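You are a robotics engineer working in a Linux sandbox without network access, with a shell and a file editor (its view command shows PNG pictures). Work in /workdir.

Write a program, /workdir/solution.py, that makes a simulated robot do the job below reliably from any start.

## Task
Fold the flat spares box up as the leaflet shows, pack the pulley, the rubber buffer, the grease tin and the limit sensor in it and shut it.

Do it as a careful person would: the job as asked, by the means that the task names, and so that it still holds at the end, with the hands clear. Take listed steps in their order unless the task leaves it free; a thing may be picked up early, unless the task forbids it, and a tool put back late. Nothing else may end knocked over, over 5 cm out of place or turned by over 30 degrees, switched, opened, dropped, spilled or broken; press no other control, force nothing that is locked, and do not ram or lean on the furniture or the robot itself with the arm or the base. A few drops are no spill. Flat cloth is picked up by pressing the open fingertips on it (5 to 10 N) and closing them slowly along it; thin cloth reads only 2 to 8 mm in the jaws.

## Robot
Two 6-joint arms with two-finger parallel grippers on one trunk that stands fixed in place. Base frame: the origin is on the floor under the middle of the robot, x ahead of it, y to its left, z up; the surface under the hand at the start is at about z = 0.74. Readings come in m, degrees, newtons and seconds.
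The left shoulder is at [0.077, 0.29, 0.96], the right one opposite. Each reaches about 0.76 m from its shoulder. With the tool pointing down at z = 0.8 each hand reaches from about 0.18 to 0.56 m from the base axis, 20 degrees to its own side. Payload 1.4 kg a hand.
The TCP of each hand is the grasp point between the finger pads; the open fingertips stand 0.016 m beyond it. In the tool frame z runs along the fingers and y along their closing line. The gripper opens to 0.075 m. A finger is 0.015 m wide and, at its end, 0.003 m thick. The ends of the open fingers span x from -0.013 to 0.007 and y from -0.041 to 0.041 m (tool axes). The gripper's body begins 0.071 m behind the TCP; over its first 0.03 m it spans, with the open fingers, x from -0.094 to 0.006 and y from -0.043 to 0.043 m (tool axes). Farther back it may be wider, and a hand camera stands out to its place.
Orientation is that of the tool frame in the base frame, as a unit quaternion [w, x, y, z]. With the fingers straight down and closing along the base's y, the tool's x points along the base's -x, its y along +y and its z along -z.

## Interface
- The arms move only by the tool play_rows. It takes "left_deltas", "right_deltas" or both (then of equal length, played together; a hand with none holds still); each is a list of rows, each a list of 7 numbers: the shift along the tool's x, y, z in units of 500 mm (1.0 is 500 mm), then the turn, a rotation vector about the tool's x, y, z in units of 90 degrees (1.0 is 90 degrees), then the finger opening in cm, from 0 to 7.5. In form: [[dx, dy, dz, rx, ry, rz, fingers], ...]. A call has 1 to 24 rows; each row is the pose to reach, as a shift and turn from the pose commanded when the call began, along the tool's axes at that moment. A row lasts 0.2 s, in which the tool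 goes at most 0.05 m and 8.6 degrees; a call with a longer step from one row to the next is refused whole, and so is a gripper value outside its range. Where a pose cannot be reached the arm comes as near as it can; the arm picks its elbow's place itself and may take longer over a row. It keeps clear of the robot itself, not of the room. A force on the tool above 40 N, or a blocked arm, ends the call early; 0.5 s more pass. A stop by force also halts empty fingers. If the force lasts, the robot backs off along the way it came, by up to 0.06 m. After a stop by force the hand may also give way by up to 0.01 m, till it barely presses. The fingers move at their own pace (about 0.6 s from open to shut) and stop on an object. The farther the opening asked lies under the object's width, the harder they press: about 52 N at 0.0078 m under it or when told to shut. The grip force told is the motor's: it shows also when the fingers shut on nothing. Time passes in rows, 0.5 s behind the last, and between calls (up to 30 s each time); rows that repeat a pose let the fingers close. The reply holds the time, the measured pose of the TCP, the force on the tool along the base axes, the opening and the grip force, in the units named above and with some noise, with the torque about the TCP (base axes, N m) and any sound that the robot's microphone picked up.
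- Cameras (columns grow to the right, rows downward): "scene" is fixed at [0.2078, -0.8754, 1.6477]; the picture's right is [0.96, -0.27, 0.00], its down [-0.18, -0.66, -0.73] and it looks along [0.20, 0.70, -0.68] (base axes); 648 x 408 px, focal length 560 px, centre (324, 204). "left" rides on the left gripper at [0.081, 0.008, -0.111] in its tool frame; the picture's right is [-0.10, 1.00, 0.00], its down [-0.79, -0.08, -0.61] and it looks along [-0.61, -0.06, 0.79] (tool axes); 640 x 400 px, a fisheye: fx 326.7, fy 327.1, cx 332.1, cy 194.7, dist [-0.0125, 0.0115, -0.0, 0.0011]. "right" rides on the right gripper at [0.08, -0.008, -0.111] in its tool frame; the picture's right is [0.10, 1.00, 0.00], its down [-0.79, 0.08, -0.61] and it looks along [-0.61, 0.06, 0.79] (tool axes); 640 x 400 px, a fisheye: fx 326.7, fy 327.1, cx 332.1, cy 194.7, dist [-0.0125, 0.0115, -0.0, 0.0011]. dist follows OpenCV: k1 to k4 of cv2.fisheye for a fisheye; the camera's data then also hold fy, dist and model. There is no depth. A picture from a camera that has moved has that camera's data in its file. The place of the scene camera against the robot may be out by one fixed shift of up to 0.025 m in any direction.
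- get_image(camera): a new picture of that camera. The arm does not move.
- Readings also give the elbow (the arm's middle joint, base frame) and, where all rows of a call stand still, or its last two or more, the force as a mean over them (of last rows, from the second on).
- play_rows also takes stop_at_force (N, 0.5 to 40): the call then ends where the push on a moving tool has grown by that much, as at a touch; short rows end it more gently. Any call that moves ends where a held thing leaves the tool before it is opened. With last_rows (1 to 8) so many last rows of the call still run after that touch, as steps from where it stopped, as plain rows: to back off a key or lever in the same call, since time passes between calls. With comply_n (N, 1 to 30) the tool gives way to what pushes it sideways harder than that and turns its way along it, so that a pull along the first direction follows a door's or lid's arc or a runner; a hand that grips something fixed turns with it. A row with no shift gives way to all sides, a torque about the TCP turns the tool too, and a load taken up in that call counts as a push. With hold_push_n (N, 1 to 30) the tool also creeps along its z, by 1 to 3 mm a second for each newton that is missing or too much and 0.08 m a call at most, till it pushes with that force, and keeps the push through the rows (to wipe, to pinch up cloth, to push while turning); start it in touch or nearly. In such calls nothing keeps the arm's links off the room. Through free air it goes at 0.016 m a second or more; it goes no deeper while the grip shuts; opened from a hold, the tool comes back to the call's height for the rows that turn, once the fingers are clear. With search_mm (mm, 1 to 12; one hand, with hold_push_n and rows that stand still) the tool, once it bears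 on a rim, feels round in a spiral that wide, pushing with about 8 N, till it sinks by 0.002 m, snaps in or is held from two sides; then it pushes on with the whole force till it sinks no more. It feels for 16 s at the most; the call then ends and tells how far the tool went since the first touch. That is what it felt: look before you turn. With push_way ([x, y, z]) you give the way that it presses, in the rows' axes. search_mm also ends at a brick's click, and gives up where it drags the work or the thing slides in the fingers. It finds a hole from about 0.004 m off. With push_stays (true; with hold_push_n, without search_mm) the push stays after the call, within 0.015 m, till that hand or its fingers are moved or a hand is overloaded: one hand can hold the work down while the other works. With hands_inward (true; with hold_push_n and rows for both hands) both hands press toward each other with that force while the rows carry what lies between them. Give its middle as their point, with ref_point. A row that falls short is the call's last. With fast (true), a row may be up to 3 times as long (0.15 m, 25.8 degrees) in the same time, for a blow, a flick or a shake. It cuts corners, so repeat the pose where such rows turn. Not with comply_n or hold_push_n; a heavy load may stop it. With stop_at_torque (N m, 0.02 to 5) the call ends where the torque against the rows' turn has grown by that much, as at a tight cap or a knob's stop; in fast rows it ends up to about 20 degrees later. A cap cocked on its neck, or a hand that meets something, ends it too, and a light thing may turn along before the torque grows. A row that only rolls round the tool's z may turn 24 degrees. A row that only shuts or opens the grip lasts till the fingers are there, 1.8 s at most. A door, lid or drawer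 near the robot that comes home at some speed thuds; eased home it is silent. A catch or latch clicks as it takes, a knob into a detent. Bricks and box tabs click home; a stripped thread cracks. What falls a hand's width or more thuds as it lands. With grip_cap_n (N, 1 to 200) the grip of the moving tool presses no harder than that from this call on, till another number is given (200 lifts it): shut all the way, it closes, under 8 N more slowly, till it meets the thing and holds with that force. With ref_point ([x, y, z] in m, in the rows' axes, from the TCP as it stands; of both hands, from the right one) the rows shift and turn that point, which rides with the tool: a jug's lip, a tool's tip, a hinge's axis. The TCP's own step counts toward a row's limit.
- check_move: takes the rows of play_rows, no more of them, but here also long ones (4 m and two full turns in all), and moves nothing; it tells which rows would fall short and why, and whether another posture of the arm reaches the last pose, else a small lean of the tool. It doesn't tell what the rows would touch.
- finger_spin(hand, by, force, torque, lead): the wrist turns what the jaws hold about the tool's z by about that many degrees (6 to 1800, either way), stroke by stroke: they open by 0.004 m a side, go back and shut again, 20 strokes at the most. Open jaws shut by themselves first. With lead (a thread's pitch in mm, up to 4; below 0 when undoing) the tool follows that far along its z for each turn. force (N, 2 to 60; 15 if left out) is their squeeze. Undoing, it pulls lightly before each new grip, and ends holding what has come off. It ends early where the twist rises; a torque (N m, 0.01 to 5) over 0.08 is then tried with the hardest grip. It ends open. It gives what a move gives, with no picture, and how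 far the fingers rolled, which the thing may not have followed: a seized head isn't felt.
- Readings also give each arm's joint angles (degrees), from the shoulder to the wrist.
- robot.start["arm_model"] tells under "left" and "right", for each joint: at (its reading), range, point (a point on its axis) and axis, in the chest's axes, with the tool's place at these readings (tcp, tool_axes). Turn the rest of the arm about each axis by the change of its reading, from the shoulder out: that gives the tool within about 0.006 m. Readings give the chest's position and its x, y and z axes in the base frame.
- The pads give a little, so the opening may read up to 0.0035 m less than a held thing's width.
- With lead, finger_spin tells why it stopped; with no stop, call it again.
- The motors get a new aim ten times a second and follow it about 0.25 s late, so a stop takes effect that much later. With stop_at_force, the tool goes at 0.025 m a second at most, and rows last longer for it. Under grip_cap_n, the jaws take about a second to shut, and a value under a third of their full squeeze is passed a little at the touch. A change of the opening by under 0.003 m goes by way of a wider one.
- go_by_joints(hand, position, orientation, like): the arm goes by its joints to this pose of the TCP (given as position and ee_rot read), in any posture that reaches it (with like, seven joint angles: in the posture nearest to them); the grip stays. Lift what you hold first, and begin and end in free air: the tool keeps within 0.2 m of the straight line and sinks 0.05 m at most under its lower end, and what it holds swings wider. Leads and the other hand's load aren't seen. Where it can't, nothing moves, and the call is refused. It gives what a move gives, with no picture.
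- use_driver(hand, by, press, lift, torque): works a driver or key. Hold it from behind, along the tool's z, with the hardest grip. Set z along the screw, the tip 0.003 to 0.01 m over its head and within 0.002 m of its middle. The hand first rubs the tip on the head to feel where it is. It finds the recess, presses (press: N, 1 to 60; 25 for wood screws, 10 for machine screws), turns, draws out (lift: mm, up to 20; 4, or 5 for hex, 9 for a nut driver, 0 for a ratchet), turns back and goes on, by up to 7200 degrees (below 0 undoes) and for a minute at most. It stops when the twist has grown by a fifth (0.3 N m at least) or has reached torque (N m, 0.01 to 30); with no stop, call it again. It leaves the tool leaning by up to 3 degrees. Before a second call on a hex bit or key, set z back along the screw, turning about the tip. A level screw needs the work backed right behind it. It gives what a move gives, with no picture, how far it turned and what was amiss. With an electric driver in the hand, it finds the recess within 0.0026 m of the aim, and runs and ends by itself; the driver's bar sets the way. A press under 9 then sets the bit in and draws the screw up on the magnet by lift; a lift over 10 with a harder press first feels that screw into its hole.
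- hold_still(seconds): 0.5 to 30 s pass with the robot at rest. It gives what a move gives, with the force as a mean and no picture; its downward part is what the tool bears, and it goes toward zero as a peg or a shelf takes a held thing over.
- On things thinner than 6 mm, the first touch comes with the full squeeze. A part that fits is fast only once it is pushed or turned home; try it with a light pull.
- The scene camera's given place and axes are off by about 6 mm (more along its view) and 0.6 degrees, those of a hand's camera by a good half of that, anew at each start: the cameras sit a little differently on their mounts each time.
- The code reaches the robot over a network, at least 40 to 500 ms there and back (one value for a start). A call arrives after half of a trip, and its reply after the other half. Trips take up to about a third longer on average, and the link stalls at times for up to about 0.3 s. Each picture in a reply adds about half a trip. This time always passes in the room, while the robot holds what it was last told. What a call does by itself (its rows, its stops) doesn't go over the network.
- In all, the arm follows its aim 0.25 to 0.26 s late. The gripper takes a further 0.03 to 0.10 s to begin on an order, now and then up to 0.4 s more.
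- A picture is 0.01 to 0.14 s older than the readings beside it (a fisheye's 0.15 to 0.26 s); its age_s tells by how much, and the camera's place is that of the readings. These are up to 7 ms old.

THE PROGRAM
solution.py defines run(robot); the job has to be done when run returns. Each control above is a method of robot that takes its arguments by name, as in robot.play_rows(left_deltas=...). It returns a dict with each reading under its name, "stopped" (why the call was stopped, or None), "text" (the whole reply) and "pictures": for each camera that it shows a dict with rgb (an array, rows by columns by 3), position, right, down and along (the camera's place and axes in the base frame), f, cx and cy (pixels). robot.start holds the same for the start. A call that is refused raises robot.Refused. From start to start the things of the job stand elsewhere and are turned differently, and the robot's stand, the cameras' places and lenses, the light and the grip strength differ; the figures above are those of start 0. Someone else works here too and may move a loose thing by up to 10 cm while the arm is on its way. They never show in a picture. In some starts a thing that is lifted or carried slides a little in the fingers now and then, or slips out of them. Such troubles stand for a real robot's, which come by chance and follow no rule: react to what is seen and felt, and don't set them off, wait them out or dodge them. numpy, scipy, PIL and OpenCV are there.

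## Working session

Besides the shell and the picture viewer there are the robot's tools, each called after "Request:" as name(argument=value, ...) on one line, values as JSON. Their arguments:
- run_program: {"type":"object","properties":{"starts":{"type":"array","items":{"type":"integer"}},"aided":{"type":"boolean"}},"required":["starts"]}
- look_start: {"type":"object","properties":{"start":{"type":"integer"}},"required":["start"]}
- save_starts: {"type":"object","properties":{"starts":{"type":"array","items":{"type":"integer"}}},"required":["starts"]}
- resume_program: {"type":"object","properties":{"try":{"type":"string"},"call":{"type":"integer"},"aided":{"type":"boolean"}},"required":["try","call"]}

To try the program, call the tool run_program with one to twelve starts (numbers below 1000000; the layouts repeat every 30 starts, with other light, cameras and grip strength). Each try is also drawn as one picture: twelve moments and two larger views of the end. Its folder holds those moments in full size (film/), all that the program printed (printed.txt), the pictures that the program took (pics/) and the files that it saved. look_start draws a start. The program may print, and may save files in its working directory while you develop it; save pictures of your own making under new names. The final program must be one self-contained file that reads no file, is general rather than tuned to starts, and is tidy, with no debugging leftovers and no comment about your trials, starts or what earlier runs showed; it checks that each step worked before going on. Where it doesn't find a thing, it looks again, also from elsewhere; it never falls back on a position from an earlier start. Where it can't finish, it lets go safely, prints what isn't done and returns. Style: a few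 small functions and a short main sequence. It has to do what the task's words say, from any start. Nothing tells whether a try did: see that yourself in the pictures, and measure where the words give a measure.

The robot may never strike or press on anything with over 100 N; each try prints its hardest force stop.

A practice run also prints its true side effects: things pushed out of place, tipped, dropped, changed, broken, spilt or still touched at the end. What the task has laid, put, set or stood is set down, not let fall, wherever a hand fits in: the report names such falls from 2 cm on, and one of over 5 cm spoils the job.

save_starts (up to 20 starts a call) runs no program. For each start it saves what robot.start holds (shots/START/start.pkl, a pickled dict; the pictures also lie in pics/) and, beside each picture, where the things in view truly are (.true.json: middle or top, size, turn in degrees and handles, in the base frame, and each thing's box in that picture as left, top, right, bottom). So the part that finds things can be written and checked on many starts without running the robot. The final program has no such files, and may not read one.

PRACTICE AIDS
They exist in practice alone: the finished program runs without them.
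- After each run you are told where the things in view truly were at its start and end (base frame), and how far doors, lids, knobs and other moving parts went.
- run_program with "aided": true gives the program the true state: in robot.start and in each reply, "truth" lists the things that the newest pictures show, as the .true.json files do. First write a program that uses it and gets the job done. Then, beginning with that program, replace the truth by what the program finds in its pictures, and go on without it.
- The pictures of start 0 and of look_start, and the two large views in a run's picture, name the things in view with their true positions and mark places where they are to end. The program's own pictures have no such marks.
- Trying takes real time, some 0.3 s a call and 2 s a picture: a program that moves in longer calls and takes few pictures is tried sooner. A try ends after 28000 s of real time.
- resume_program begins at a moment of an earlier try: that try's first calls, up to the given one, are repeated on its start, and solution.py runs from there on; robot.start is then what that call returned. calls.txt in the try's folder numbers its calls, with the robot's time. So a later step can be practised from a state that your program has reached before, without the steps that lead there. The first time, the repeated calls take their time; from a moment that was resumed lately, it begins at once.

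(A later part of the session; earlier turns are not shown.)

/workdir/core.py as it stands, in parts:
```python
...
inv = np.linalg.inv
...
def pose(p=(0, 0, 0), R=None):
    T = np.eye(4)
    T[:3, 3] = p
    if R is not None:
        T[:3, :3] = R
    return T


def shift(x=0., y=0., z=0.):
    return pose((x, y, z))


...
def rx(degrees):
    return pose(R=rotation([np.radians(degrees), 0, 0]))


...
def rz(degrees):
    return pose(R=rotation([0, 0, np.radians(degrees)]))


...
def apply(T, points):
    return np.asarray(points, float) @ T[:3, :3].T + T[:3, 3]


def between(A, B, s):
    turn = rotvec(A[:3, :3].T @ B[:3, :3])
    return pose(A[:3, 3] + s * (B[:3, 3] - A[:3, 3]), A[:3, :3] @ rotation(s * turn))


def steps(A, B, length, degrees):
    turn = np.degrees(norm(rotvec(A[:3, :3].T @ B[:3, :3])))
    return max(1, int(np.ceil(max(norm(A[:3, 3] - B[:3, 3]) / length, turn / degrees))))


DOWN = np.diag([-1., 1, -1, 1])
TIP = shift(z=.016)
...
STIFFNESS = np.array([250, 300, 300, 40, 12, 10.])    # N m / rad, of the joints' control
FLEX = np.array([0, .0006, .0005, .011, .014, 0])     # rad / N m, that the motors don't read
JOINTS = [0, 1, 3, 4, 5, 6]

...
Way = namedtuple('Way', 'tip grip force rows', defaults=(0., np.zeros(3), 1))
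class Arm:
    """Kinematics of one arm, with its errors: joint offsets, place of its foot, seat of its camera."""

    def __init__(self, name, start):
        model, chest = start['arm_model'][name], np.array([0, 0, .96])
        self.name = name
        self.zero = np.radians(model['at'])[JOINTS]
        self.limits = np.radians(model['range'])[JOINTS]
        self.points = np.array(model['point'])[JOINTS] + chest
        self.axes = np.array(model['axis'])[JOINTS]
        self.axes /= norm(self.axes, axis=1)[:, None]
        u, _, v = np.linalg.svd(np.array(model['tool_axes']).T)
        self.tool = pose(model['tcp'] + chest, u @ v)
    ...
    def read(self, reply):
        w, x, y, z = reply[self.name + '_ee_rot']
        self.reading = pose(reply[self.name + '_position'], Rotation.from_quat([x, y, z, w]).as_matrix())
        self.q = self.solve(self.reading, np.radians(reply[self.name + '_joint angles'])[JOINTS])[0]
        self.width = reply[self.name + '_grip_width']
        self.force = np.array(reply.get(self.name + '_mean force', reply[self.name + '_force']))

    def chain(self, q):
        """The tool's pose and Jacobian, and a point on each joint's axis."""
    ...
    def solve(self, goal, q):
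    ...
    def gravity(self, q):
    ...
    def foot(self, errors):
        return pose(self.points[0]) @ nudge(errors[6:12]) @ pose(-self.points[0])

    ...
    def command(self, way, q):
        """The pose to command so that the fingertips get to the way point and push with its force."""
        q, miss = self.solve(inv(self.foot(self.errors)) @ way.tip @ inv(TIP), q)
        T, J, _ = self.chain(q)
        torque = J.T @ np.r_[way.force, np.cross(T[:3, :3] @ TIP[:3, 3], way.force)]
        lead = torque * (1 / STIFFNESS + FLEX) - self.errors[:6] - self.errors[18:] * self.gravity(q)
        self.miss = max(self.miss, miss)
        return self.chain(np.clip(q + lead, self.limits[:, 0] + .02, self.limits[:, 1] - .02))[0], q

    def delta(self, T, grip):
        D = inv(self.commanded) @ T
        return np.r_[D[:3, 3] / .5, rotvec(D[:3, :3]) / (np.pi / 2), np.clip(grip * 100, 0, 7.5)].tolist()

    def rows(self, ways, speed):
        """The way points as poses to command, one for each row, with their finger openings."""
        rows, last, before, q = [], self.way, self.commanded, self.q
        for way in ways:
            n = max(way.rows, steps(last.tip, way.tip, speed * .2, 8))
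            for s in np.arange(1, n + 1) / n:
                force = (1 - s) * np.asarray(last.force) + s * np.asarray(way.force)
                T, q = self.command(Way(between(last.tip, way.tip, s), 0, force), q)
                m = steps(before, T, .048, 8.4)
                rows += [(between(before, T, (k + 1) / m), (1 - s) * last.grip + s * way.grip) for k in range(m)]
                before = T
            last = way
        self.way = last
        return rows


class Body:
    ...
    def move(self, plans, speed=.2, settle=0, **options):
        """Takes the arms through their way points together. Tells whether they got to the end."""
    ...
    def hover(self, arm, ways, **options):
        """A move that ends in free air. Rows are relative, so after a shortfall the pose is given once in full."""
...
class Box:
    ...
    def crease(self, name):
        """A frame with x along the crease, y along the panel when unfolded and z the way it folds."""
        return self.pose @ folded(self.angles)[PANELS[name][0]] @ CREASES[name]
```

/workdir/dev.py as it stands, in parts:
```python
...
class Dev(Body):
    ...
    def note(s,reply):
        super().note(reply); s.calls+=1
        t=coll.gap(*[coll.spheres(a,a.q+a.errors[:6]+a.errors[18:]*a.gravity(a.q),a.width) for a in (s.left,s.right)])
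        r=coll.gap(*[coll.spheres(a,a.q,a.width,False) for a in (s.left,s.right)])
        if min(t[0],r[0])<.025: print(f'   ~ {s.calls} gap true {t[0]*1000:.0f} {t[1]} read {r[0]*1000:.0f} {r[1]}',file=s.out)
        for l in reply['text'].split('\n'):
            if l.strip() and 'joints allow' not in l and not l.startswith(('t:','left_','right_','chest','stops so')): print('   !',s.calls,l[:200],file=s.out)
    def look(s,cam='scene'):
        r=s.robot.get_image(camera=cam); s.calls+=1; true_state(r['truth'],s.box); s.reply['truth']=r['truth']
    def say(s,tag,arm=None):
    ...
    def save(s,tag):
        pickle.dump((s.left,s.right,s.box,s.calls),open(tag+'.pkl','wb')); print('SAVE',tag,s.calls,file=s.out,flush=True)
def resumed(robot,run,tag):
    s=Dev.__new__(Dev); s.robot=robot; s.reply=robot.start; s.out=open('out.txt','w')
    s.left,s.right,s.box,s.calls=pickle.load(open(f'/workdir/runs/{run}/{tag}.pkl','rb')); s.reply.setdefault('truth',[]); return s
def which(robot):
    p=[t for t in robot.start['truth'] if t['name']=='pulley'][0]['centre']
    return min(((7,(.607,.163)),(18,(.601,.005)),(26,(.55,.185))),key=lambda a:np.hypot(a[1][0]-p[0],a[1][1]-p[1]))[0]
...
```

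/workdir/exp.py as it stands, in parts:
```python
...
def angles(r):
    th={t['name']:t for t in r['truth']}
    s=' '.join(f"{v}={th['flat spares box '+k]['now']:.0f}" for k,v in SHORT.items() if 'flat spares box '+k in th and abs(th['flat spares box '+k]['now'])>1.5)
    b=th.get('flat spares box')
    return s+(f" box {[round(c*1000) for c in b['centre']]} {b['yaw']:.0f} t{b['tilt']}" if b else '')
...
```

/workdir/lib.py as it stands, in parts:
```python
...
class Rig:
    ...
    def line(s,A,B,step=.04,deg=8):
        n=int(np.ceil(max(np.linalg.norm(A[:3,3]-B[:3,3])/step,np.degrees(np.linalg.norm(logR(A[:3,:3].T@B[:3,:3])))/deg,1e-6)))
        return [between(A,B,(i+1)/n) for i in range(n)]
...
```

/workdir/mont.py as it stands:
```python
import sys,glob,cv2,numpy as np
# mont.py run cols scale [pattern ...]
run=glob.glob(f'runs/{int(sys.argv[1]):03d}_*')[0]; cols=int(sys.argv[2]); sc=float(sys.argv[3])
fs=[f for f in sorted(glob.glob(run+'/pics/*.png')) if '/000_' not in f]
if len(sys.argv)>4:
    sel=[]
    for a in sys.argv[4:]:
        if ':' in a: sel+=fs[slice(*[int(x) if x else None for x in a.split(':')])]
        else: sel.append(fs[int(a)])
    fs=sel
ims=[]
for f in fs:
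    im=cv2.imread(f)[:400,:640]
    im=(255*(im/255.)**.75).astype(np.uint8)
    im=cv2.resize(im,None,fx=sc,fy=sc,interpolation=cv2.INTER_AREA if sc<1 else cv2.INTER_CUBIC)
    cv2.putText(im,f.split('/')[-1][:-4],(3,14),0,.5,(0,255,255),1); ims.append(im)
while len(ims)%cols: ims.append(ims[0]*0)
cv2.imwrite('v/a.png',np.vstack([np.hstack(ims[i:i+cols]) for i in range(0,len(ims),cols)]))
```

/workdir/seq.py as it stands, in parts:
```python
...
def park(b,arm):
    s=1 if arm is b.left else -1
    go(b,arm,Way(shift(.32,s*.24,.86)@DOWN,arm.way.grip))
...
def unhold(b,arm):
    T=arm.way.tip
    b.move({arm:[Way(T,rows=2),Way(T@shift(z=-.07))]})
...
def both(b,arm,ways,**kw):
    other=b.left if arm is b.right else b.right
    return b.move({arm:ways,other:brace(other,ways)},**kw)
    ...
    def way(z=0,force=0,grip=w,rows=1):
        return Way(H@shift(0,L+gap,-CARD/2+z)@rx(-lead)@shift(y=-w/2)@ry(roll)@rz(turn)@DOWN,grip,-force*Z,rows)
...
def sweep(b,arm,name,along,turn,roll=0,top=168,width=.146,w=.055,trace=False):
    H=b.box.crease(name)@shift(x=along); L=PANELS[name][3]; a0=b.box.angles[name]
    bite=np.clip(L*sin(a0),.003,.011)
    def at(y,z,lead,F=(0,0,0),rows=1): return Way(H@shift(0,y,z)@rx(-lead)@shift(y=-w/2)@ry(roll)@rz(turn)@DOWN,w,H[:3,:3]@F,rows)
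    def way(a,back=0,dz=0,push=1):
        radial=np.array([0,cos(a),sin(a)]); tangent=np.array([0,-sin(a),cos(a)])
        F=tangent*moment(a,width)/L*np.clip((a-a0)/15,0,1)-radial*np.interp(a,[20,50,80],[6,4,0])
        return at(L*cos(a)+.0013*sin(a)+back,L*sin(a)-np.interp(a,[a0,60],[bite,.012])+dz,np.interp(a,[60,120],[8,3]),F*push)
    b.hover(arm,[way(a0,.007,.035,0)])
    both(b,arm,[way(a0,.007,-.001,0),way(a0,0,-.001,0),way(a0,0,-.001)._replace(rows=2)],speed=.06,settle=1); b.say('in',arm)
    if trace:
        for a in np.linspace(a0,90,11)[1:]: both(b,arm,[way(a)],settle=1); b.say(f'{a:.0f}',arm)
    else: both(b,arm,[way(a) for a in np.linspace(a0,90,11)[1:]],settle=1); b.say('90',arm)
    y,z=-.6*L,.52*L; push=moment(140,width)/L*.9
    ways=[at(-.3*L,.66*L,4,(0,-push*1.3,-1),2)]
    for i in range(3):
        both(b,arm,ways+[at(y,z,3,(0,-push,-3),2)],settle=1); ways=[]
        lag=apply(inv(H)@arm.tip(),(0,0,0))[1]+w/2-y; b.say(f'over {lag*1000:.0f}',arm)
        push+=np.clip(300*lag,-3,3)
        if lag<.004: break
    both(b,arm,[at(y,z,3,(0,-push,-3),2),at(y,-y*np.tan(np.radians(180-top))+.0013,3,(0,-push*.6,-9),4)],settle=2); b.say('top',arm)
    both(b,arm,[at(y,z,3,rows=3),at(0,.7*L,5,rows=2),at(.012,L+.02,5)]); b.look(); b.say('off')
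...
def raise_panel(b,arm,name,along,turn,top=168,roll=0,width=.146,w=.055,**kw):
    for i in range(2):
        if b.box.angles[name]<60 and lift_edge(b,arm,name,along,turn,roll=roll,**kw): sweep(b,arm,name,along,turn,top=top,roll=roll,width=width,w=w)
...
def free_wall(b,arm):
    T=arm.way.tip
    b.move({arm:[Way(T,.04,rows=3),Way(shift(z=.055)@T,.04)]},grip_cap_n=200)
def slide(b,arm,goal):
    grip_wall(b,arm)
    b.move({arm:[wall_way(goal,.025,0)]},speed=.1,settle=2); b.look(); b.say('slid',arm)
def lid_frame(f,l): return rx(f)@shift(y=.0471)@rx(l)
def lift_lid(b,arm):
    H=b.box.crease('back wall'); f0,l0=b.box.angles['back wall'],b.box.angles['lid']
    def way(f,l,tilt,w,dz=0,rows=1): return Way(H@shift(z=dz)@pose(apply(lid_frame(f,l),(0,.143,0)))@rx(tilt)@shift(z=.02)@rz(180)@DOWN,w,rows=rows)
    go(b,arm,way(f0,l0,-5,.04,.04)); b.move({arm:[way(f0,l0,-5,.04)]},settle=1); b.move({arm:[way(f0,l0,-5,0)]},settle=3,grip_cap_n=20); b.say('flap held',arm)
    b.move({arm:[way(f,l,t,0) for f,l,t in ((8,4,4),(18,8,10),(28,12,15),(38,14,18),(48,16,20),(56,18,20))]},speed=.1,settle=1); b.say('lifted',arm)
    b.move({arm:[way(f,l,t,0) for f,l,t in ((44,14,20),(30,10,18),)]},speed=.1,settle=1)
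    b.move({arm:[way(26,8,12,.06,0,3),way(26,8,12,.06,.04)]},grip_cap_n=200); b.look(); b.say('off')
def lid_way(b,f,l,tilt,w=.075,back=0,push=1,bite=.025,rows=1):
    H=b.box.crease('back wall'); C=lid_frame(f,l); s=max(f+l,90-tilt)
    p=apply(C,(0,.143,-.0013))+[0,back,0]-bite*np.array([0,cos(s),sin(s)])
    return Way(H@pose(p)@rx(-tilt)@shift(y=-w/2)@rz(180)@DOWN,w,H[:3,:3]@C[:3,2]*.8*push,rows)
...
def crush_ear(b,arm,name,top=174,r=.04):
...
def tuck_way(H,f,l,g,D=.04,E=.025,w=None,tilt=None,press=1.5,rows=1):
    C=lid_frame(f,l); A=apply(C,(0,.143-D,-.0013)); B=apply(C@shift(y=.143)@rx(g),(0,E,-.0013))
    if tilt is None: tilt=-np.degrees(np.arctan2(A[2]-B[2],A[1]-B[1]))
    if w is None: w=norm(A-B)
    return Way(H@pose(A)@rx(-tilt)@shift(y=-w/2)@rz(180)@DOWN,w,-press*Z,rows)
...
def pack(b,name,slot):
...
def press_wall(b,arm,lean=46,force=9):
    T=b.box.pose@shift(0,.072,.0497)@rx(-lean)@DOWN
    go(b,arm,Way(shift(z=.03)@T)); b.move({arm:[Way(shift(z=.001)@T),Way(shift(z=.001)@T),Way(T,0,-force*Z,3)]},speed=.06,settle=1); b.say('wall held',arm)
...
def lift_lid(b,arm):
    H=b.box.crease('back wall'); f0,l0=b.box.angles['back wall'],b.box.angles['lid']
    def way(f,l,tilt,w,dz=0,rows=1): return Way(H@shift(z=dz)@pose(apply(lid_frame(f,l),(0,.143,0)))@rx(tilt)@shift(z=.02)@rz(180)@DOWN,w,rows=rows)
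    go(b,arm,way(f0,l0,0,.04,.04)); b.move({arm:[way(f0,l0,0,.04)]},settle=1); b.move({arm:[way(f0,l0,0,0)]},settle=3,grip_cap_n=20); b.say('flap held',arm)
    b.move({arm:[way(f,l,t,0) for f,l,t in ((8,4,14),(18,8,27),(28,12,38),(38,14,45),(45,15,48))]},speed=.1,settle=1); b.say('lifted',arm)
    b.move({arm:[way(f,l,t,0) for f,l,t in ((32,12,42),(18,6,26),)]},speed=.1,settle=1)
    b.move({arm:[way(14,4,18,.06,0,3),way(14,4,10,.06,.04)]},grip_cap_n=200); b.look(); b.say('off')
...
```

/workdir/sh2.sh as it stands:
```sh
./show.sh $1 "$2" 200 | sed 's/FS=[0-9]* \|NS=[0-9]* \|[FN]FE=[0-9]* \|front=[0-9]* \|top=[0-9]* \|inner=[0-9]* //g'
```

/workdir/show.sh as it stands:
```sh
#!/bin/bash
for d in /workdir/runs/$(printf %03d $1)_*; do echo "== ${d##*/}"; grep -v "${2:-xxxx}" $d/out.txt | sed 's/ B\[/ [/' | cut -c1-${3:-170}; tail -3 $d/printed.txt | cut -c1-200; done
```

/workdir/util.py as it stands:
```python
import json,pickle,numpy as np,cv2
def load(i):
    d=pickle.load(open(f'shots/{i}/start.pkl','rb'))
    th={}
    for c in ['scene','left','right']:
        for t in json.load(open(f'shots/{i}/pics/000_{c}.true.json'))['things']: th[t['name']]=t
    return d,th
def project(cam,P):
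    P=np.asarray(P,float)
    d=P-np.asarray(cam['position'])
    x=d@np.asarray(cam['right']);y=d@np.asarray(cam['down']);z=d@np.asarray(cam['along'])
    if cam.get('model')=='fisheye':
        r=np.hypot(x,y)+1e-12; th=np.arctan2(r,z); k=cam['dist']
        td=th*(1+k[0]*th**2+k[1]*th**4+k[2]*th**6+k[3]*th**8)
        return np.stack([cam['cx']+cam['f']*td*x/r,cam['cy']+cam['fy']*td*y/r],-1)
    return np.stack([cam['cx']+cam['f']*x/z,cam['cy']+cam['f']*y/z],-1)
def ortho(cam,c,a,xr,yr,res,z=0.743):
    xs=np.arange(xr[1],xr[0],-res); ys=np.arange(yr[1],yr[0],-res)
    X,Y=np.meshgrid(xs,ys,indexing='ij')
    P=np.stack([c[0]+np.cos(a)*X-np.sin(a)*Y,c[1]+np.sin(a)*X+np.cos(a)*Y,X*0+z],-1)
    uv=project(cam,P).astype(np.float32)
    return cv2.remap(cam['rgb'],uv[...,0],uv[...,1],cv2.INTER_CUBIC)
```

```bash
cd /workdir; python3 - <<'E'
s=open('seq.py').read()
s=s.replace("""    y,z=-.6*L,.52*L; push""","""    if top<120:
        both(b,arm,[way(a) for a in (97,top-6)],settle=2); b.say('top',arm)
        both(b,arm,[way(a,push=0) for a in (90,70)]+[way(55,.006,.03,0)]); b.look(); b.say('off'); return
    y,z=-.6*L,.52*L; push""")
s+='''
def shut(b):
    press_wall(b,b.left); arm=b.right
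    lift_lid(b,arm); b.save("lifted")
    f0,l0=b.box.angles['back wall'],b.box.angles['lid']; H=b.box.crease('back wall')
    assert f0+l0>8
    k=lid_way(b,f0,l0,40,w=.075,back=.016,push=0,bite=.03)
    b.hover(arm,[lid_way(b,f0,l0,40,w=.075,back=.04,push=0,bite=-.03),k]); b.say('under',arm)
    for part in (((f0+8,l0+2,38),(45,5,32),(60,7,25)),((77,9,20),(88,16,18),(90,26,18)),((90,38,16),(90,48,14))):
        b.move({arm:[lid_way(b,*k,w=.075,bite=.03) for k in part]},speed=.1,settle=1); b.say(str(part[-1]),arm)
    b.save('half')
    T=b.left.way.tip
    b.move({b.left:[Way(T,rows=2),Way(shift(0,.01,.006)@T),Way(shift(0,.10,.05)@T)]}); b.look('left'); b.say('free',arm)
    b.move({arm:[lid_way(b,*k,w=.075,bite=bite,push=0) for k,bite in (((90,56,8),.032),((89,64,2),.034))]},speed=.1,settle=1); b.say('64',arm)
    b.look('left'); b.save('low')
def tuck(b):
    arm=b.right; H=b.box.crease('back wall'); kw=dict(D=.034,E=.018,press=1)
    b.move({arm:[tuck_way(H,89,66,60,rows=3,**kw),tuck_way(H,89,66,80,rows=2,**kw),tuck_way(H,89,68,104,rows=2,**kw)]},speed=.06,settle=1); b.say('tuck',arm); b.look('left')
    b.move({arm:[tuck_way(H,88,75,104,rows=2,**kw),tuck_way(H,88,82,100,rows=2,**kw)]},speed=.06,settle=1); b.say('in',arm); b.look('left'); b.save('in')
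    H=b.box.crease('back wall'); kw['press']=2
    b.move({arm:[tuck_way(H,88,84,100,w=.06,tilt=3,rows=4,**kw)]},speed=.06,settle=1); b.say('open',arm)
    b.move({arm:[tuck_way(H,90,90,90,w=.06,tilt=12,rows=3,**kw)]},speed=.06,settle=2); b.say('shut',arm); b.look('left')
    b.move({arm:[Way(shift(z=.05)@arm.way.tip,.06)]},speed=.04,settle=2); b.look(); b.say('off',arm); b.robot.hold_still(seconds=10); b.look('left');  b.say('later',arm)
'''
open('seq.py','w').write(s)
E
cat > solution.py <<'E'
import sys; sys.path.insert(0,'/workdir')
from seq import *
from util import load
import os
@guarded
def run(robot):
    b=resumed(robot,'035_start26','wings'); b.look()
    raise_panel(b,b.right,'flap',0,180,top=110,width=.125,w=.05)
    unhold(b,b.left); park(b,b.right); b.look(); b.save('flap')
    slide(b,b.left,shift(.33,0,TABLE))
    crush_ear(b,b.right,'far back ear'); crush_ear(b,b.right,'near back ear'); b.save('crushed')
    free_wall(b,b.left); park(b,b.left); park(b,b.right); b.look()
    here=os.getcwd(); os.chdir('/workdir'); b.items=load(26)[1]; os.chdir(here)
    for name,slot in (('grease tin',(.027,-.026)),('limit sensor',(.027,.026)),('rubber buffer',(-.022,-.026)),('pulley',(-.027,.026))): pack(b,name,slot)
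    b.look(); b.say('packed'); b.save('packed')
    shut(b); tuck(b)
E
```

```text
(no output)
```

Request:
resume_program(try="035_start26", call=259, aided=true)

```text
start 26: the program ran to its end; ended at 701 s after 100 calls; force stops 0; side effects: spares box lid is still touched; picture: runs/047_start26/film.png
truly, at the start (base frame, m): flat spares box middle [0.351, 0.028, 0.741], turned 170.0 degrees; pulley middle [0.55, 0.185, 0.749], turned 179.0 degrees; flat spares box inside top [0.351, 0.027, 0.743], turned 170.0 degrees; rubber buffer middle [0.567, -0.119, 0.749], turned -114.0 degrees; grease tin middle [0.558, 0.03, 0.749], turned -34.0 degrees; limit sensor middle [0.595, 0.126, 0.748], turned 98.0 degrees; flat spares box back wall middle [0.333, -0.07, 0.741], turned to -0.0 degrees (shut 90.0, open 0.0); flat spares box lid middle [0.316, -0.164, 0.741], turned to 0.0 degrees (shut 90.0, open 0.0); flat spares box right lid wing middle [0.232, -0.152, 0.741], turned to 0.0 degrees (shut 90.0, open 0.0); flat spares box right back ear middle [0.24, -0.053, 0.741], turned to 0.0 degrees (shut 90.0, open 0.0); flat spares box left lid wing middle [0.399, -0.182, 0.741], turned to 0.0 degrees (shut 90.0, open 0.0); flat spares box left back ear middle [0.427, -0.086, 0.741], turned to 0.0 degrees (shut 90.0, open 0.0); flat spares box inner wall middle [0.378, 0.18, 0.741], turned to 0.0 degrees (shut 90.0, open 0.0); flat spares box wall top middle [0.373, 0.154, 0.741], turned to -0.0 degrees (shut 90.0, open 0.0); flat spares box right front ear middle [0.276, 0.146, 0.741], turned to -0.0 degrees (shut 90.0, open 0.0); flat spares box lid flap middle [0.3, -0.253, 0.741], turned to 0.0 degrees (shut 90.0, open 0.0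)
truly, at the end (base frame, m): flat spares box middle [0.344, 0.011, 0.741], turned 178.0 degrees; pulley middle [0.314, 0.041, 0.752], turned -170.0 degrees; flat spares box inside top [0.344, 0.009, 0.743], turned 178.0 degrees; rubber buffer middle [0.314, -0.017, 0.752], turned -134.0 degrees; grease tin middle [0.366, -0.022, 0.752], turned -8.0 degrees; limit sensor middle [0.37, 0.037, 0.751], turned 87.0 degrees; flat spares box lid flap middle [0.346, 0.081, 0.84], turned to 33.3 degrees (shut 90.0, open 0.0); flat spares box wall top middle [0.346, 0.085, 0.789], turned to 87.0 degrees (shut 90.0, open 0.0); flat spares box lid middle [0.343, -0.004, 0.816], turned to 72.5 degrees (shut 90.0, open 0.0); flat spares box inner wall middle [0.346, 0.081, 0.766], turned to 92.1 degrees (shut 90.0, open 0.0); flat spares box front wall middle [0.347, 0.088, 0.765], turned to 89.4 degrees (shut 90.0, open 0.0); flat spares box right front ear middle [0.304, 0.086, 0.765], turned to 89.6 degrees (shut 90.0, open 0.0); flat spares box left lid wing middle [0.41, 0.003, 0.801], turned to 91.5 degrees (shut 90.0, open 0.0); flat spares box right lid wing middle [0.276, 0.009, 0.801], turned to 89.9 degrees (shut 90.0, open 0.0); flat spares box left side middle [0.415, 0.008, 0.765], turned to 89.1 degrees (shut 90.0, open 0.0); flat spares box right side middle [0.272, 0.014, 0.765], turned to 89.9 degrees (shut 90.0, open 0.0)
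truly, parts that move: flat spares box back wall turns from 90 (shut) to 0 (open) degrees: -0 at the start, -0.4 to 0.4 on the way, 0 at the end; flat spares box lid turns from 90 (shut) to 0 (open) degrees: 0 at the start, -0.6 to 87.6 on the way, 72.5 at the end; flat spares box right lid wing turns from 90 (shut) to 0 (open) degrees: 0 at the start, 0 to 170.9 on the way, 89.9 at the end; flat spares box right back ear turns from 90 (shut) to 0 (open) degrees: 0 at the start, -10.6 to 172 on the way, 91.1 at the end; flat spares box left lid wing turns from 90 (shut) to 0 (open) degrees: 0 at the start, 0 to 172 on the way, 91.5 at the end; flat spares box left back ear turns from 90 (shut) to 0 (open) degrees: 0 at the start, -5.2 to 172 on the way, 91.2 at the end; flat spares box inner wall turns from 90 (shut) to 0 (open) degrees: 0 at the start, 0 to 106.5 on the way, 92.1 at the end; flat spares box wall top turns from 90 (shut) to 0 (open) degrees: -0 at the start, -0.9 to 97.3 on the way, 87 at the end
```

```bash
cd /workdir; ./sh2.sh 47 "got\|down \|put \|array\|left -\|left 8\|right 1";  python3 mont.py 47 3 0.75 -6:
```

```text
== 047_start26
   ~ 264 gap true 18 wrist/wrist read 26 wrist/wrist
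264 pry flap lead 4.4 w-L=4.4 y=-0.1 tilt=3.0 Fz=11 then w-L=-5.2  FBE=71 NBE=69 flap=31 Fwing=92 Nwing=90 [349.5 96.8] 2.3 
268 in [-2.4 -277.5 5.5] w50.2 g2 F[3.8 -3.6 1.0] FBE=71 NBE=69 flap=8 Fwing=92 Nwing=90 [349.7 96.8] 2.3 
269 90 [-3.0 -246.2 32.2] w49.9 g1 F[-5.1 -5.8 2.6] FBE=71 NBE=69 flap=81 Fwing=92 Nwing=90 [349.7 96.8] 2.3 
270 top [-3.1 -233.3 30.7] w49.9 g1 F[-5.6 -5.8 3.2] FBE=71 NBE=69 flap=105 Fwing=92 Nwing=90 [349.7 96.8] 2.3 
272 off  FBE=71 NBE=69 flap=53 Fwing=92 Nwing=90 [349.7 96.8] 2.3 
274 in [-1.4 -264.3 23.7] w49.9 g0 F[-6.7 -1.9 3.4] FBE=71 NBE=69 flap=53 Fwing=92 Nwing=90 [349.7 96.8] 2.3 
275 90 [-0.8 -240.0 31.9] w49.9 g1 F[-2.0 -4.7 1.3] FBE=71 NBE=69 flap=93 Fwing=92 Nwing=90 [349.7 96.8] 2.3 
276 top [-0.7 -231.5 30.1] w49.9 g1 F[-5.7 -5.7 2.1] FBE=71 NBE=69 flap=109 Fwing=92 Nwing=90 [349.7 96.8] 2.3 
278 off  FBE=71 NBE=69 flap=57 Fwing=92 Nwing=90 [349.7 96.8] 2.3 
SAVE flap 281
284 grip [-0.9 73.2 24.2] w9.0 g28 F[0.7 0.2 1.6] FBE=71 NBE=69 flap=57 [349.6 96.5] 2.5 
286 slid [-1.6 72.7 24.2] w9.0 g28 F[-4.1 3.6 1.9] flap=57 Nwing=90 [331.2 1.0] -1.1 
288 ear top [56.3 -39.0 29.0] w0.0 g38 F[-5.9 -4.2 4.2] FBE=172 NBE=69 [335.4 2.1] 1.1 
290 off  FBE=91 NBE=69 [335.2 1.6] 1.0 
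292 ear top [-60.3 -37.2 25.3] w0.0 g38 F[5.7 1.6 -3.2] FBE=91 NBE=172 [332.3 2.6] -0.4 
294 off  FBE=91 NBE=91 [332.3 2.6] -0.4 
SAVE crushed 294
331 packed  flap=57 Fwing=92 Nwing=90 [332.3 2.9] -0.4 
SAVE packed 331
333 wall held [0.0 76.1 44.3] w0.0 g37 F[-3.8 2.8 12.9] flap=57 Nwing=90 [332.3 3.0] -0.4 
336 flap held [-1.9 -266.2 21.8] w2.3 g26 F[0.2 -0.7 2.0] flap=89 Fwing=92 Nwing=90 [332.4 1.5] -0.3 
337 lifted [-2.8 -179.5 177.2] w2.3 g25 F[-4.7 -4.6 -2.4] back=45 lid=14 flap=56 Fwing=92 Nwing=90 [333.7 1.0] 0.6 t2
340 off  back=12 flap=57 Fwing=92 [332.7 1.2] -0.2 
SAVE lifted 340
341 under [-1.3 -232.9 39.7] w73.1 g0 F[-0.2 0.1 2.4] back=12 flap=57 Fwing=92 Nwing=90 [332.7 1.3] -0.2 
342 (60, 7, 25) [-0.4 -109.7 163.0] w73.1 g1 F[-5.3 -1.1 -2.1] back=59 lid=10 flap=57 Fwing=92 Nwing=90 [332.9 1.3] 0.0 t1
343 (90, 26, 18) [-3.3 4.5 164.0] w73.1 g0 F[-6.5 -6.2 -1.0] back=90 lid=23 flap=57 Fwing=92 Nwing=90 [332.9 1.3] -0.0 
344 (90, 48, 14) [-2.5 42.1 136.8] w73.1 g0 F[-8.6 -7.3 -0.9] back=90 lid=46 flap=57 Fwing=92 Nwing=90 [332.9 1.3] -0.1 
SAVE half 344
346 free [-2.5 42.2 136.7] w73.1 g0 F[-5.6 -6.1 -0.6] back=91 lid=46 flap=57 Fwing=92 Nwing=90 [332.9 1.2] -0.1 
347 64 [-3.5 55.1 103.5] w73.1 g0 F[-7.9 -7.0 0.1] back=91 lid=60 flap=57 Fwing=92 Nwing=90 [335.7 4.3] -0.2 
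SAVE low 348
349 tuck [0.8 46.7 91.0] w36.2 g0 F[-6.5 -7.8 0.5] back=86 lid=72 flap=63 Fwing=92 Nwing=90 [336.3 4.3] -0.4 
351 in [14.5 75.2 49.2] w37.7 g1 F[-6.5 -9.6 9.5] back=91 lid=87 flap=16 Fwing=92 Nwing=90 [346.8 17.7] -3.7  MISS right 0.059
SAVE in 352
353 open [2.1 58.7 62.7] w59.7 g1 F[6.6 8.5 -0.7] back=90 lid=83 flap=45 Fwing=92 Nwing=90 [343.5 11.1] -2.1  MISS right 0.052
354 shut [0.3 59.7 56.7] w59.7 g0 F[4.9 4.2 6.0] back=90 lid=88 flap=13 Fwing=92 Nwing=90 [343.3 11.0] -2.2 
357 off [5.6 67.1 103.4] w59.7 g0 F[1.4 0.7 -3.5] back=85 lid=73 flap=33 Fwing=92 Nwing=90 [343.8 11.0] -2.1 
358 later [5.6 66.9 103.4] w59.7 g0 F[1.4 0.7 -3.5] back=85 lid=72 flap=33 Fwing=92 Nwing=90 [343.8 11.2] -2.2 
```

```bash
cd /workdir; cat > solution.py <<'E'
import sys; sys.path.insert(0,'/workdir')
from seq import *
@guarded
def run(robot):
    b=Dev(robot,which(robot)); rng=np.random.default_rng(1); log=[]
    base={a:a.solve(shift(.33,s*.2,.84)@DOWN,a.q)[0] for a,s in ((b.left,1),(b.right,-1))}
    cur={a:a.q.copy() for a in base}
    for i in range(44):
        d={}
        for a in base:
            if i%4==0: q=base[a]+rng.normal(0,1,6)*[.15,.1,.05,.12,.2,.4]
            else: q=cur[a]+rng.normal(0,1,6)*[.01,.01,.01,.025,.04,.04]*(1 if i%4<3 else .5)
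            T=a.chain(q)[0]; T0=a.commanded; n=steps(T0,T,.03,8)
            d[a]=(q,T,n)
        n=max(v[2] for v in d.values())
        rows={a.name+'_deltas':[a.delta(between(a.commanded,d[a][1],min(1,(k+1)/n)),0) for k in range(n+1)] for a in base}
        r=robot.play_rows(**rows); b.note(r)
        for a in base:
            log.append((a.name,i,cur[a].copy(),d[a][0],a.q.copy(),a.gravity(a.q),a.force.copy(),'out of reach' in r['text'])); a.commanded=d[a][1]; cur[a]=d[a][0]
    pickle.dump(log,open('log.pkl','wb'))
E
```

```text
(no output)
```

Request:
run_program(starts=[7,26], aided=true)

```text
start 7: the program ran to its end; ended at 77 s after 44 calls; force stops 0; side effects: none; picture: runs/048_start7/film.png
truly, at the start (base frame, m): flat spares box middle [0.352, 0.1, 0.741], turned 174.0 degrees; pulley middle [0.607, 0.163, 0.749], turned -166.0 degrees; flat spares box inside top [0.352, 0.099, 0.743], turned 174.0 degrees; rubber buffer middle [0.526, 0.173, 0.749], turned -25.0 degrees; grease tin middle [0.549, -0.06, 0.749], turned 99.0 degrees; limit sensor middle [0.546, -0.153, 0.748], turned -179.0 degrees; flat spares box front wall middle [0.362, 0.2, 0.741], turned to -0.0 degrees (shut 90.0, open 0.0); flat spares box wall top middle [0.365, 0.227, 0.741], turned to -0.0 degrees (shut 90.0, open 0.0); flat spares box inner wall middle [0.367, 0.253, 0.741], turned to 0.0 degrees (shut 90.0, open 0.0); flat spares box left front ear middle [0.457, 0.193, 0.741], turned to -0.0 degrees (shut 90.0, open 0.0); flat spares box right front ear middle [0.268, 0.212, 0.741], turned to -0.0 degrees (shut 90.0, open 0.0); flat spares box left side middle [0.446, 0.091, 0.741], turned to -0.0 degrees (shut 90.0, open 0.0);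 flat spares box right side middle [0.257, 0.11, 0.741], turned to -0.0 degrees (shut 90.0, open 0.0); white guide roller middle [0.375, 0.39, 0.746], turned -90.0 degrees; white guide roller middle [0.45, 0.39, 0.746], turned -90.0 degrees; flat spares box back wall middle [0.342, 0.0, 0.741], turned to -0.0 degrees (shut 90.0, open 0.0)
truly, at the end (base frame, m): flat spares box middle [0.352, 0.1, 0.741], turned 174.0 degrees; pulley middle [0.607, 0.163, 0.749], turned -166.0 degrees; flat spares box inside top [0.352, 0.099, 0.743], turned 174.0 degrees; rubber buffer middle [0.526, 0.173, 0.749], turned -25.0 degrees; grease tin middle [0.549, -0.06, 0.749], turned 99.0 degrees; limit sensor middle [0.546, -0.153, 0.748], turned -179.0 degrees; flat spares box lid middle [0.332, -0.094, 0.741], turned to 0.0 degrees (shut 90.0, open 0.0); flat spares box right lid wing middle [0.247, -0.088, 0.741], turned to 0.0 degrees (shut 90.0, open 0.0); flat spares box lid flap middle [0.323, -0.184, 0.741], turned to 0.0 degrees (shut 90.0, open 0.0); flat spares box inner wall middle [0.367, 0.253, 0.741], turned to 0.0 degrees (shut 90.0, open 0.0); flat spares box wall top middle [0.365, 0.227, 0.741], turned to -0.0 degrees (shut 90.0, open 0.0); white guide roller middle [0.375, 0.39, 0.746], turned -90.0 degrees; flat spares box left lid wing middle [0.416, -0.106, 0.741], turned to 0.0 degrees (shut 90.0, open 0.0); flat spares box back wall middle [0.342, 0.0, 0.741], turned to -0.0 degrees (shut 90.0, open 0.0); flat spares box right front ear middle [0.268, 0.212, 0.741], turned to -0.0 degrees (shut 90.0, open 0.0); flat spares box front wall middle [0.362, 0.2, 0.741], turned to -0.0 degrees (shut 90.0, open 0.0)
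truly, parts that move: flat spares box front wall turns from 90 (shut) to 0 (open) degrees: -0 at the start, -0 to -0 on the way, -0 at the end; flat spares box wall top turns from 90 (shut) to 0 (open) degrees: -0 at the start, -0 to -0 on the way, -0 at the end; flat spares box inner wall turns from 90 (shut) to 0 (open) degrees: 0 at the start, 0 to 0 on the way, 0 at the end; flat spares box left front ear turns from 90 (shut) to 0 (open) degrees: -0 at the start, -0 to -0 on the way, -0 at the end; flat spares box right front ear turns from 90 (shut) to 0 (open) degrees: -0 at the start, -0 to -0 on the way, -0 at the end; flat spares box left side turns from 90 (shut) to 0 (open) degrees: -0 at the start, -0 to -0 on the way, -0 at the end; flat spares box right side turns from 90 (shut) to 0 (open) degrees: -0 at the start, -0 to -0 on the way, -0 at the end; flat spares box back wall turns from 90 (shut) to 0 (open) degrees: -0 at the start, -0 to -0 on the way, -0 at the end

start 26: the program ran to its end; ended at 65 s after 44 calls; force stops 0; side effects: none; picture: runs/048_start26/film.png
truly, at the start (base frame, m): flat spares box middle [0.351, 0.028, 0.741], turned 170.0 degrees; pulley middle [0.55, 0.185, 0.749], turned 179.0 degrees; flat spares box inside top [0.351, 0.027, 0.743], turned 170.0 degrees; rubber buffer middle [0.567, -0.119, 0.749], turned -114.0 degrees; grease tin middle [0.558, 0.03, 0.749], turned -34.0 degrees; limit sensor middle [0.595, 0.126, 0.748], turned 98.0 degrees; flat spares box back wall middle [0.333, -0.07, 0.741], turned to -0.0 degrees (shut 90.0, open 0.0); flat spares box lid middle [0.316, -0.164, 0.741], turned to 0.0 degrees (shut 90.0, open 0.0); flat spares box right lid wing middle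 [0.232, -0.152, 0.741], turned to 0.0 degrees (shut 90.0, open 0.0); flat spares box right back ear middle [0.24, -0.053, 0.741], turned to 0.0 degrees (shut 90.0, open 0.0); flat spares box left lid wing middle [0.399, -0.182, 0.741], turned to 0.0 degrees (shut 90.0, open 0.0); flat spares box left back ear middle [0.427, -0.086, 0.741], turned to 0.0 degrees (shut 90.0, open 0.0); flat spares box inner wall middle [0.378, 0.18, 0.741], turned to 0.0 degrees (shut 90.0, open 0.0); flat spares box wall top middle [0.373, 0.154, 0.741], turned to -0.0 degrees (shut 90.0, open 0.0); flat spares box right front ear middle [0.276, 0.146, 0.741], turned to -0.0 degrees (shut 90.0, open 0.0); flat spares box lid flap middle [0.3, -0.253, 0.741], turned to 0.0 degrees (shut 90.0, open 0.0)
truly, at the end (base frame, m): flat spares box middle [0.351, 0.028, 0.741], turned 170.0 degrees; pulley middle [0.55, 0.185, 0.749], turned 179.0 degrees; flat spares box inside top [0.351, 0.027, 0.743], turned 170.0 degrees; rubber buffer middle [0.567, -0.119, 0.749], turned -114.0 degrees; grease tin middle [0.558, 0.03, 0.749], turned -34.0 degrees; limit sensor middle [0.595, 0.126, 0.748], turned 98.0 degrees; flat spares box lid middle [0.316, -0.164, 0.741], turned to 0.0 degrees (shut 90.0, open 0.0); flat spares box back wall middle [0.333, -0.07, 0.741], turned to -0.0 degrees (shut 90.0, open 0.0); flat spares box right lid wing middle [0.232, -0.152, 0.741], turned to 0.0 degrees (shut 90.0, open 0.0); flat spares box right back ear middle [0.24, -0.053, 0.741], turned to 0.0 degrees (shut 90.0, open 0.0); white guide roller middle [0.375, 0.39, 0.746], turned -90.0 degrees; flat spares box left lid wing middle [0.399, -0.182, 0.741], turned to 0.0 degrees (shut 90.0, open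 0.0); flat spares box lid flap middle [0.3, -0.253, 0.741], turned to 0.0 degrees (shut 90.0, open 0.0); flat spares box left back ear middle [0.427, -0.086, 0.741], turned to 0.0 degrees (shut 90.0, open 0.0); orange bridge bar middle [0.3, 0.43, 0.744], turned 0.0 degrees; flat spares box inner wall middle [0.378, 0.18, 0.741], turned to 0.0 degrees (shut 90.0, open 0.0)
truly, parts that move: flat spares box back wall turns from 90 (shut) to 0 (open) degrees: -0 at the start, -0 to -0 on the way, -0 at the end; flat spares box lid turns from 90 (shut) to 0 (open) degrees: 0 at the start, 0 to 0 on the way, 0 at the end; flat spares box right lid wing turns from 90 (shut) to 0 (open) degrees: 0 at the start, 0 to 0 on the way, 0 at the end; flat spares box right back ear turns from 90 (shut) to 0 (open) degrees: 0 at the start, 0 to 0 on the way, 0 at the end; flat spares box left lid wing turns from 90 (shut) to 0 (open) degrees: 0 at the start, 0 to 0 on the way, 0 at the end; flat spares box left back ear turns from 90 (shut) to 0 (open) degrees: 0 at the start, 0 to 0 on the way, 0 at the end; flat spares box inner wall turns from 90 (shut) to 0 (open) degrees: 0 at the start, 0 to 0 on the way, 0 at the end; flat spares box wall top turns from 90 (shut) to 0 (open) degrees: -0 at the start, -0 to -0 on the way, -0 at the end
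```

```bash
cd /workdir; cat > t2.py <<'E'
import pickle,glob,numpy as np,cv2
np.set_printoptions(precision=2,suppress=True,linewidth=200)
ims=[]
for f in sorted(glob.glob('runs/048*/log.pkl')):
    log=pickle.load(open(f,'rb'))
    for n in ('left','right'):
        L=[l for l in log if l[0]==n]; print(f,n,sum(l[7] for l in L))
        q1=np.array([l[3] for l in L]); qm=np.array([l[4] for l in L]); g=np.array([l[5] for l in L])
        e=np.degrees(q1-qm)[1:]; dm=np.degrees(np.diff(qm,axis=0)); want=np.degrees(q1[1:]-qm[:-1])
        row=[]
        for j in range(6):
            im=np.full((220,240,3),255,np.uint8); sc=[1,1,1,2,3,3][j]
            cv2.line(im,(120,0),(120,220),(200,200,200)); cv2.line(im,(0,110),(240,110),(200,200,200))
            for w,x in zip(want[:,j],e[:,j]): cv2.circle(im,(int(120+np.clip(w/sc,-2.8,2.8)*40),int(110-x/sc*80)),2,(0,0,200),-1)
            cv2.putText(im,f'{n} J{j+1} {sc}',(3,12),0,.4,(0,0,0)); row.append(im)
            big=abs(want[:,j])>1.5*sc
            A=np.c_[np.sign(want[big,j]),np.ones(big.sum())]; c=np.linalg.lstsq(A,e[big,j],rcond=None)[0]
            print('  J',j+1,'fric,offset',c,'res',np.std(e[big,j]-A@c).round(3),'g',g[:,j].mean().round(2))
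        ims.append(np.hstack(row))
cv2.imwrite('v/a.png',np.vstack(ims))
E
python3 t2.py
```

```text
runs/048_start26/log.pkl left 0
  J 1 fric,offset [0.04 0.01] res 0.099 g 0.0
  J 2 fric,offset [ 0.31 -0.03] res 0.144 g 7.52
  J 3 fric,offset [0.09 0.03] res 0.288 g 4.56
  J 4 fric,offset [0.39 0.01] res 0.225 g 0.13
  J 5 fric,offset [0.75 0.03] res 0.131 g -0.08
  J 6 fric,offset [0.64 0.03] res 0.18 g 0.0
runs/048_start26/log.pkl right 0
  J 1 fric,offset [0.04 0.03] res 0.086 g 0.0
  J 2 fric,offset [0.2  0.09] res 0.141 g 7.33
  J 3 fric,offset [ 0.06 -0.22] res 0.081 g 4.4
  J 4 fric,offset [0.39 0.14] res 0.105 g 0.02
  J 5 fric,offset [0.61 0.02] res 0.122 g 0.03
  J 6 fric,offset [0.7  0.23] res 0.138 g -0.0
runs/048_start7/log.pkl left 0
  J 1 fric,offset [-0.06 -0.08] res 0.158 g 0.0
  J 2 fric,offset [ 0.08 -0.17] res 0.147 g 7.53
  J 3 fric,offset [-0.07  0.18] res 0.247 g 4.56
  J 4 fric,offset [ 0.29 -0.1 ] res 0.183 g 0.13
  J 5 fric,offset [0.56 0.  ] res 0.072 g -0.08
  J 6 fric,offset [0.73 0.12] res 0.199 g 0.0
runs/048_start7/log.pkl right 0
  J 1 fric,offset [0.04 0.09] res 0.077 g 0.0
  J 2 fric,offset [0.23 0.15] res 0.188 g 7.33
  J 3 fric,offset [ 0.08 -0.1 ] res 0.26 g 4.4
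  J 4 fric,offset [ 0.44 -0.08] res 0.271 g 0.02
  J 5 fric,offset [0.57 0.1 ] res 0.155 g 0.03
  J 6 fric,offset [0.61 0.02] res 0.139 g -0.0
```

View /workdir/v/a.png

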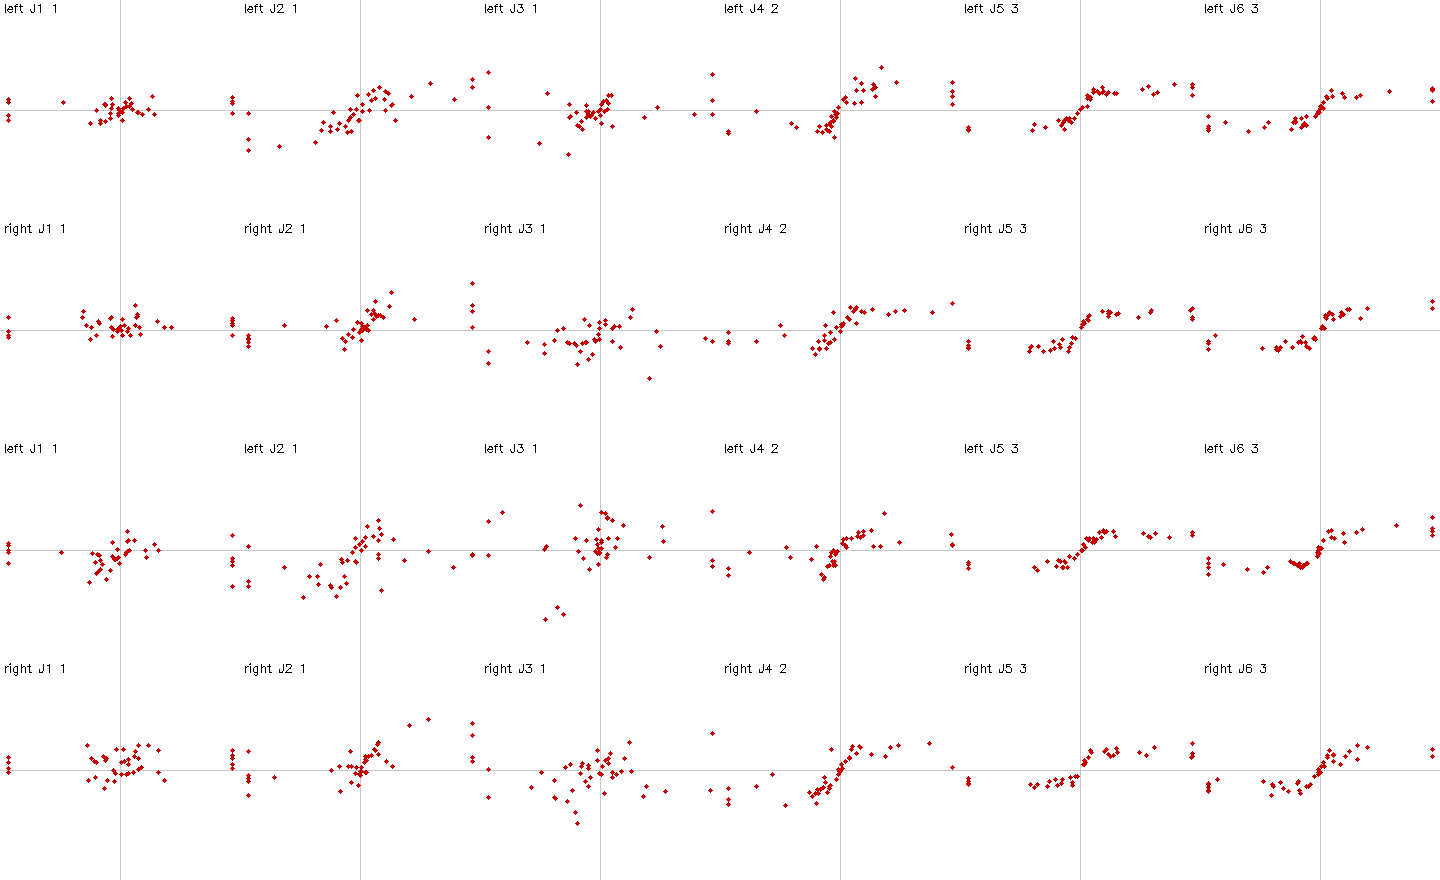

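```bash
cd /workdir; python3 - <<'E'
s=open('core.py').read()
s=s.replace("""JOINTS = [0""","""FRICTION = np.radians([.06, .2, .1, .38, .6, .65])    # by how much each joint trails its command
JOINTS = [0""")
s=s.replace('''camera."""

    def __init__(self, name''','''camera."""
    slack = np.zeros(6)

    def __init__(self, name''')
s=s.replace("""        q, miss = self.solve(inv(self.foot(self.errors)) @ way.tip @ inv(TIP), q)
        T, J, _ = self.chain(q)
""","""        before = q
        q, miss = self.solve(inv(self.foot(self.errors)) @ way.tip @ inv(TIP), q)
        self.slack = np.clip(self.slack + 4 * (q - before), -FRICTION, FRICTION)
        T, J, _ = self.chain(q)
""")
s=s.replace("lead = torque * (1 / STIFFNESS + FLEX) - self","lead = self.slack + torque * (1 / STIFFNESS + FLEX) - self")
s=s.replace("rows, last, before, q = [], self.way, self.commanded, self.q\n","rows, last, before = [], self.way, self.commanded\n        q = self.solve(inv(self.foot(self.errors)) @ last.tip @ inv(TIP), self.q)[0]\n")
open('core.py','w').write(s)
s=open('seq.py').read()
s+='''
def corner(H,slope,tilt,w,D=.04,press=0,rows=1,f=88):
    A=apply(lid_frame(f,180-slope-f),(0,.143-D,-.0013))
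    return Way(H@pose(A)@rx(tilt)@shift(y=-w/2)@rz(180)@DOWN,w,-press*Z,rows)
def tuck(b,D=.038):
    arm=b.right; H=b.box.crease('back wall')
    b.move({arm:[corner(H,25,-2,.073,D,rows=2),corner(H,25,-2,.062,D,rows=2)]},speed=.06,settle=1); b.say('ready',arm); b.look('left')
    b.move({arm:[corner(H,25,0,.03,D,rows=8)]},speed=.06,settle=2,grip_cap_n=10); b.say('tuck',arm); b.look('left')
    w=arm.width; D=w*.97+.002; H=b.box.crease('back wall')
    b.move({arm:[corner(H,s,24-s,w,D,rows=3)._replace(grip=.03) for s in (19,13,8)]},speed=.06,settle=1); b.say('in',arm); b.look('left'); b.save('in')
    H=b.box.crease('back wall')
    b.move({arm:[corner(H,8,8,w+.012,D,1,3),corner(H,6,-3,w+.018,D,1,3)]},speed=.06,settle=1,grip_cap_n=200); b.say('open',arm)
    b.move({arm:[corner(H,0,-12,w+.018,D,3,4,90)]},speed=.06,settle=2); b.say('shut',arm); b.look('left')
    b.move({arm:[Way(shift(z=.05)@arm.way.tip,.06)]},speed=.04,settle=2); b.look(); b.say('off',arm); b.robot.hold_still(seconds=10); b.look('left');  b.say('later',arm)
'''
open('seq.py','w').write(s)
E
cat > solution.py <<'E'
import sys; sys.path.insert(0,'/workdir')
from seq import *
@guarded
def run(robot):
    b=resumed(robot,'047_start26','low'); b.look('left')
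    tuck(b,.036)
E
```

```text
(no output)
```

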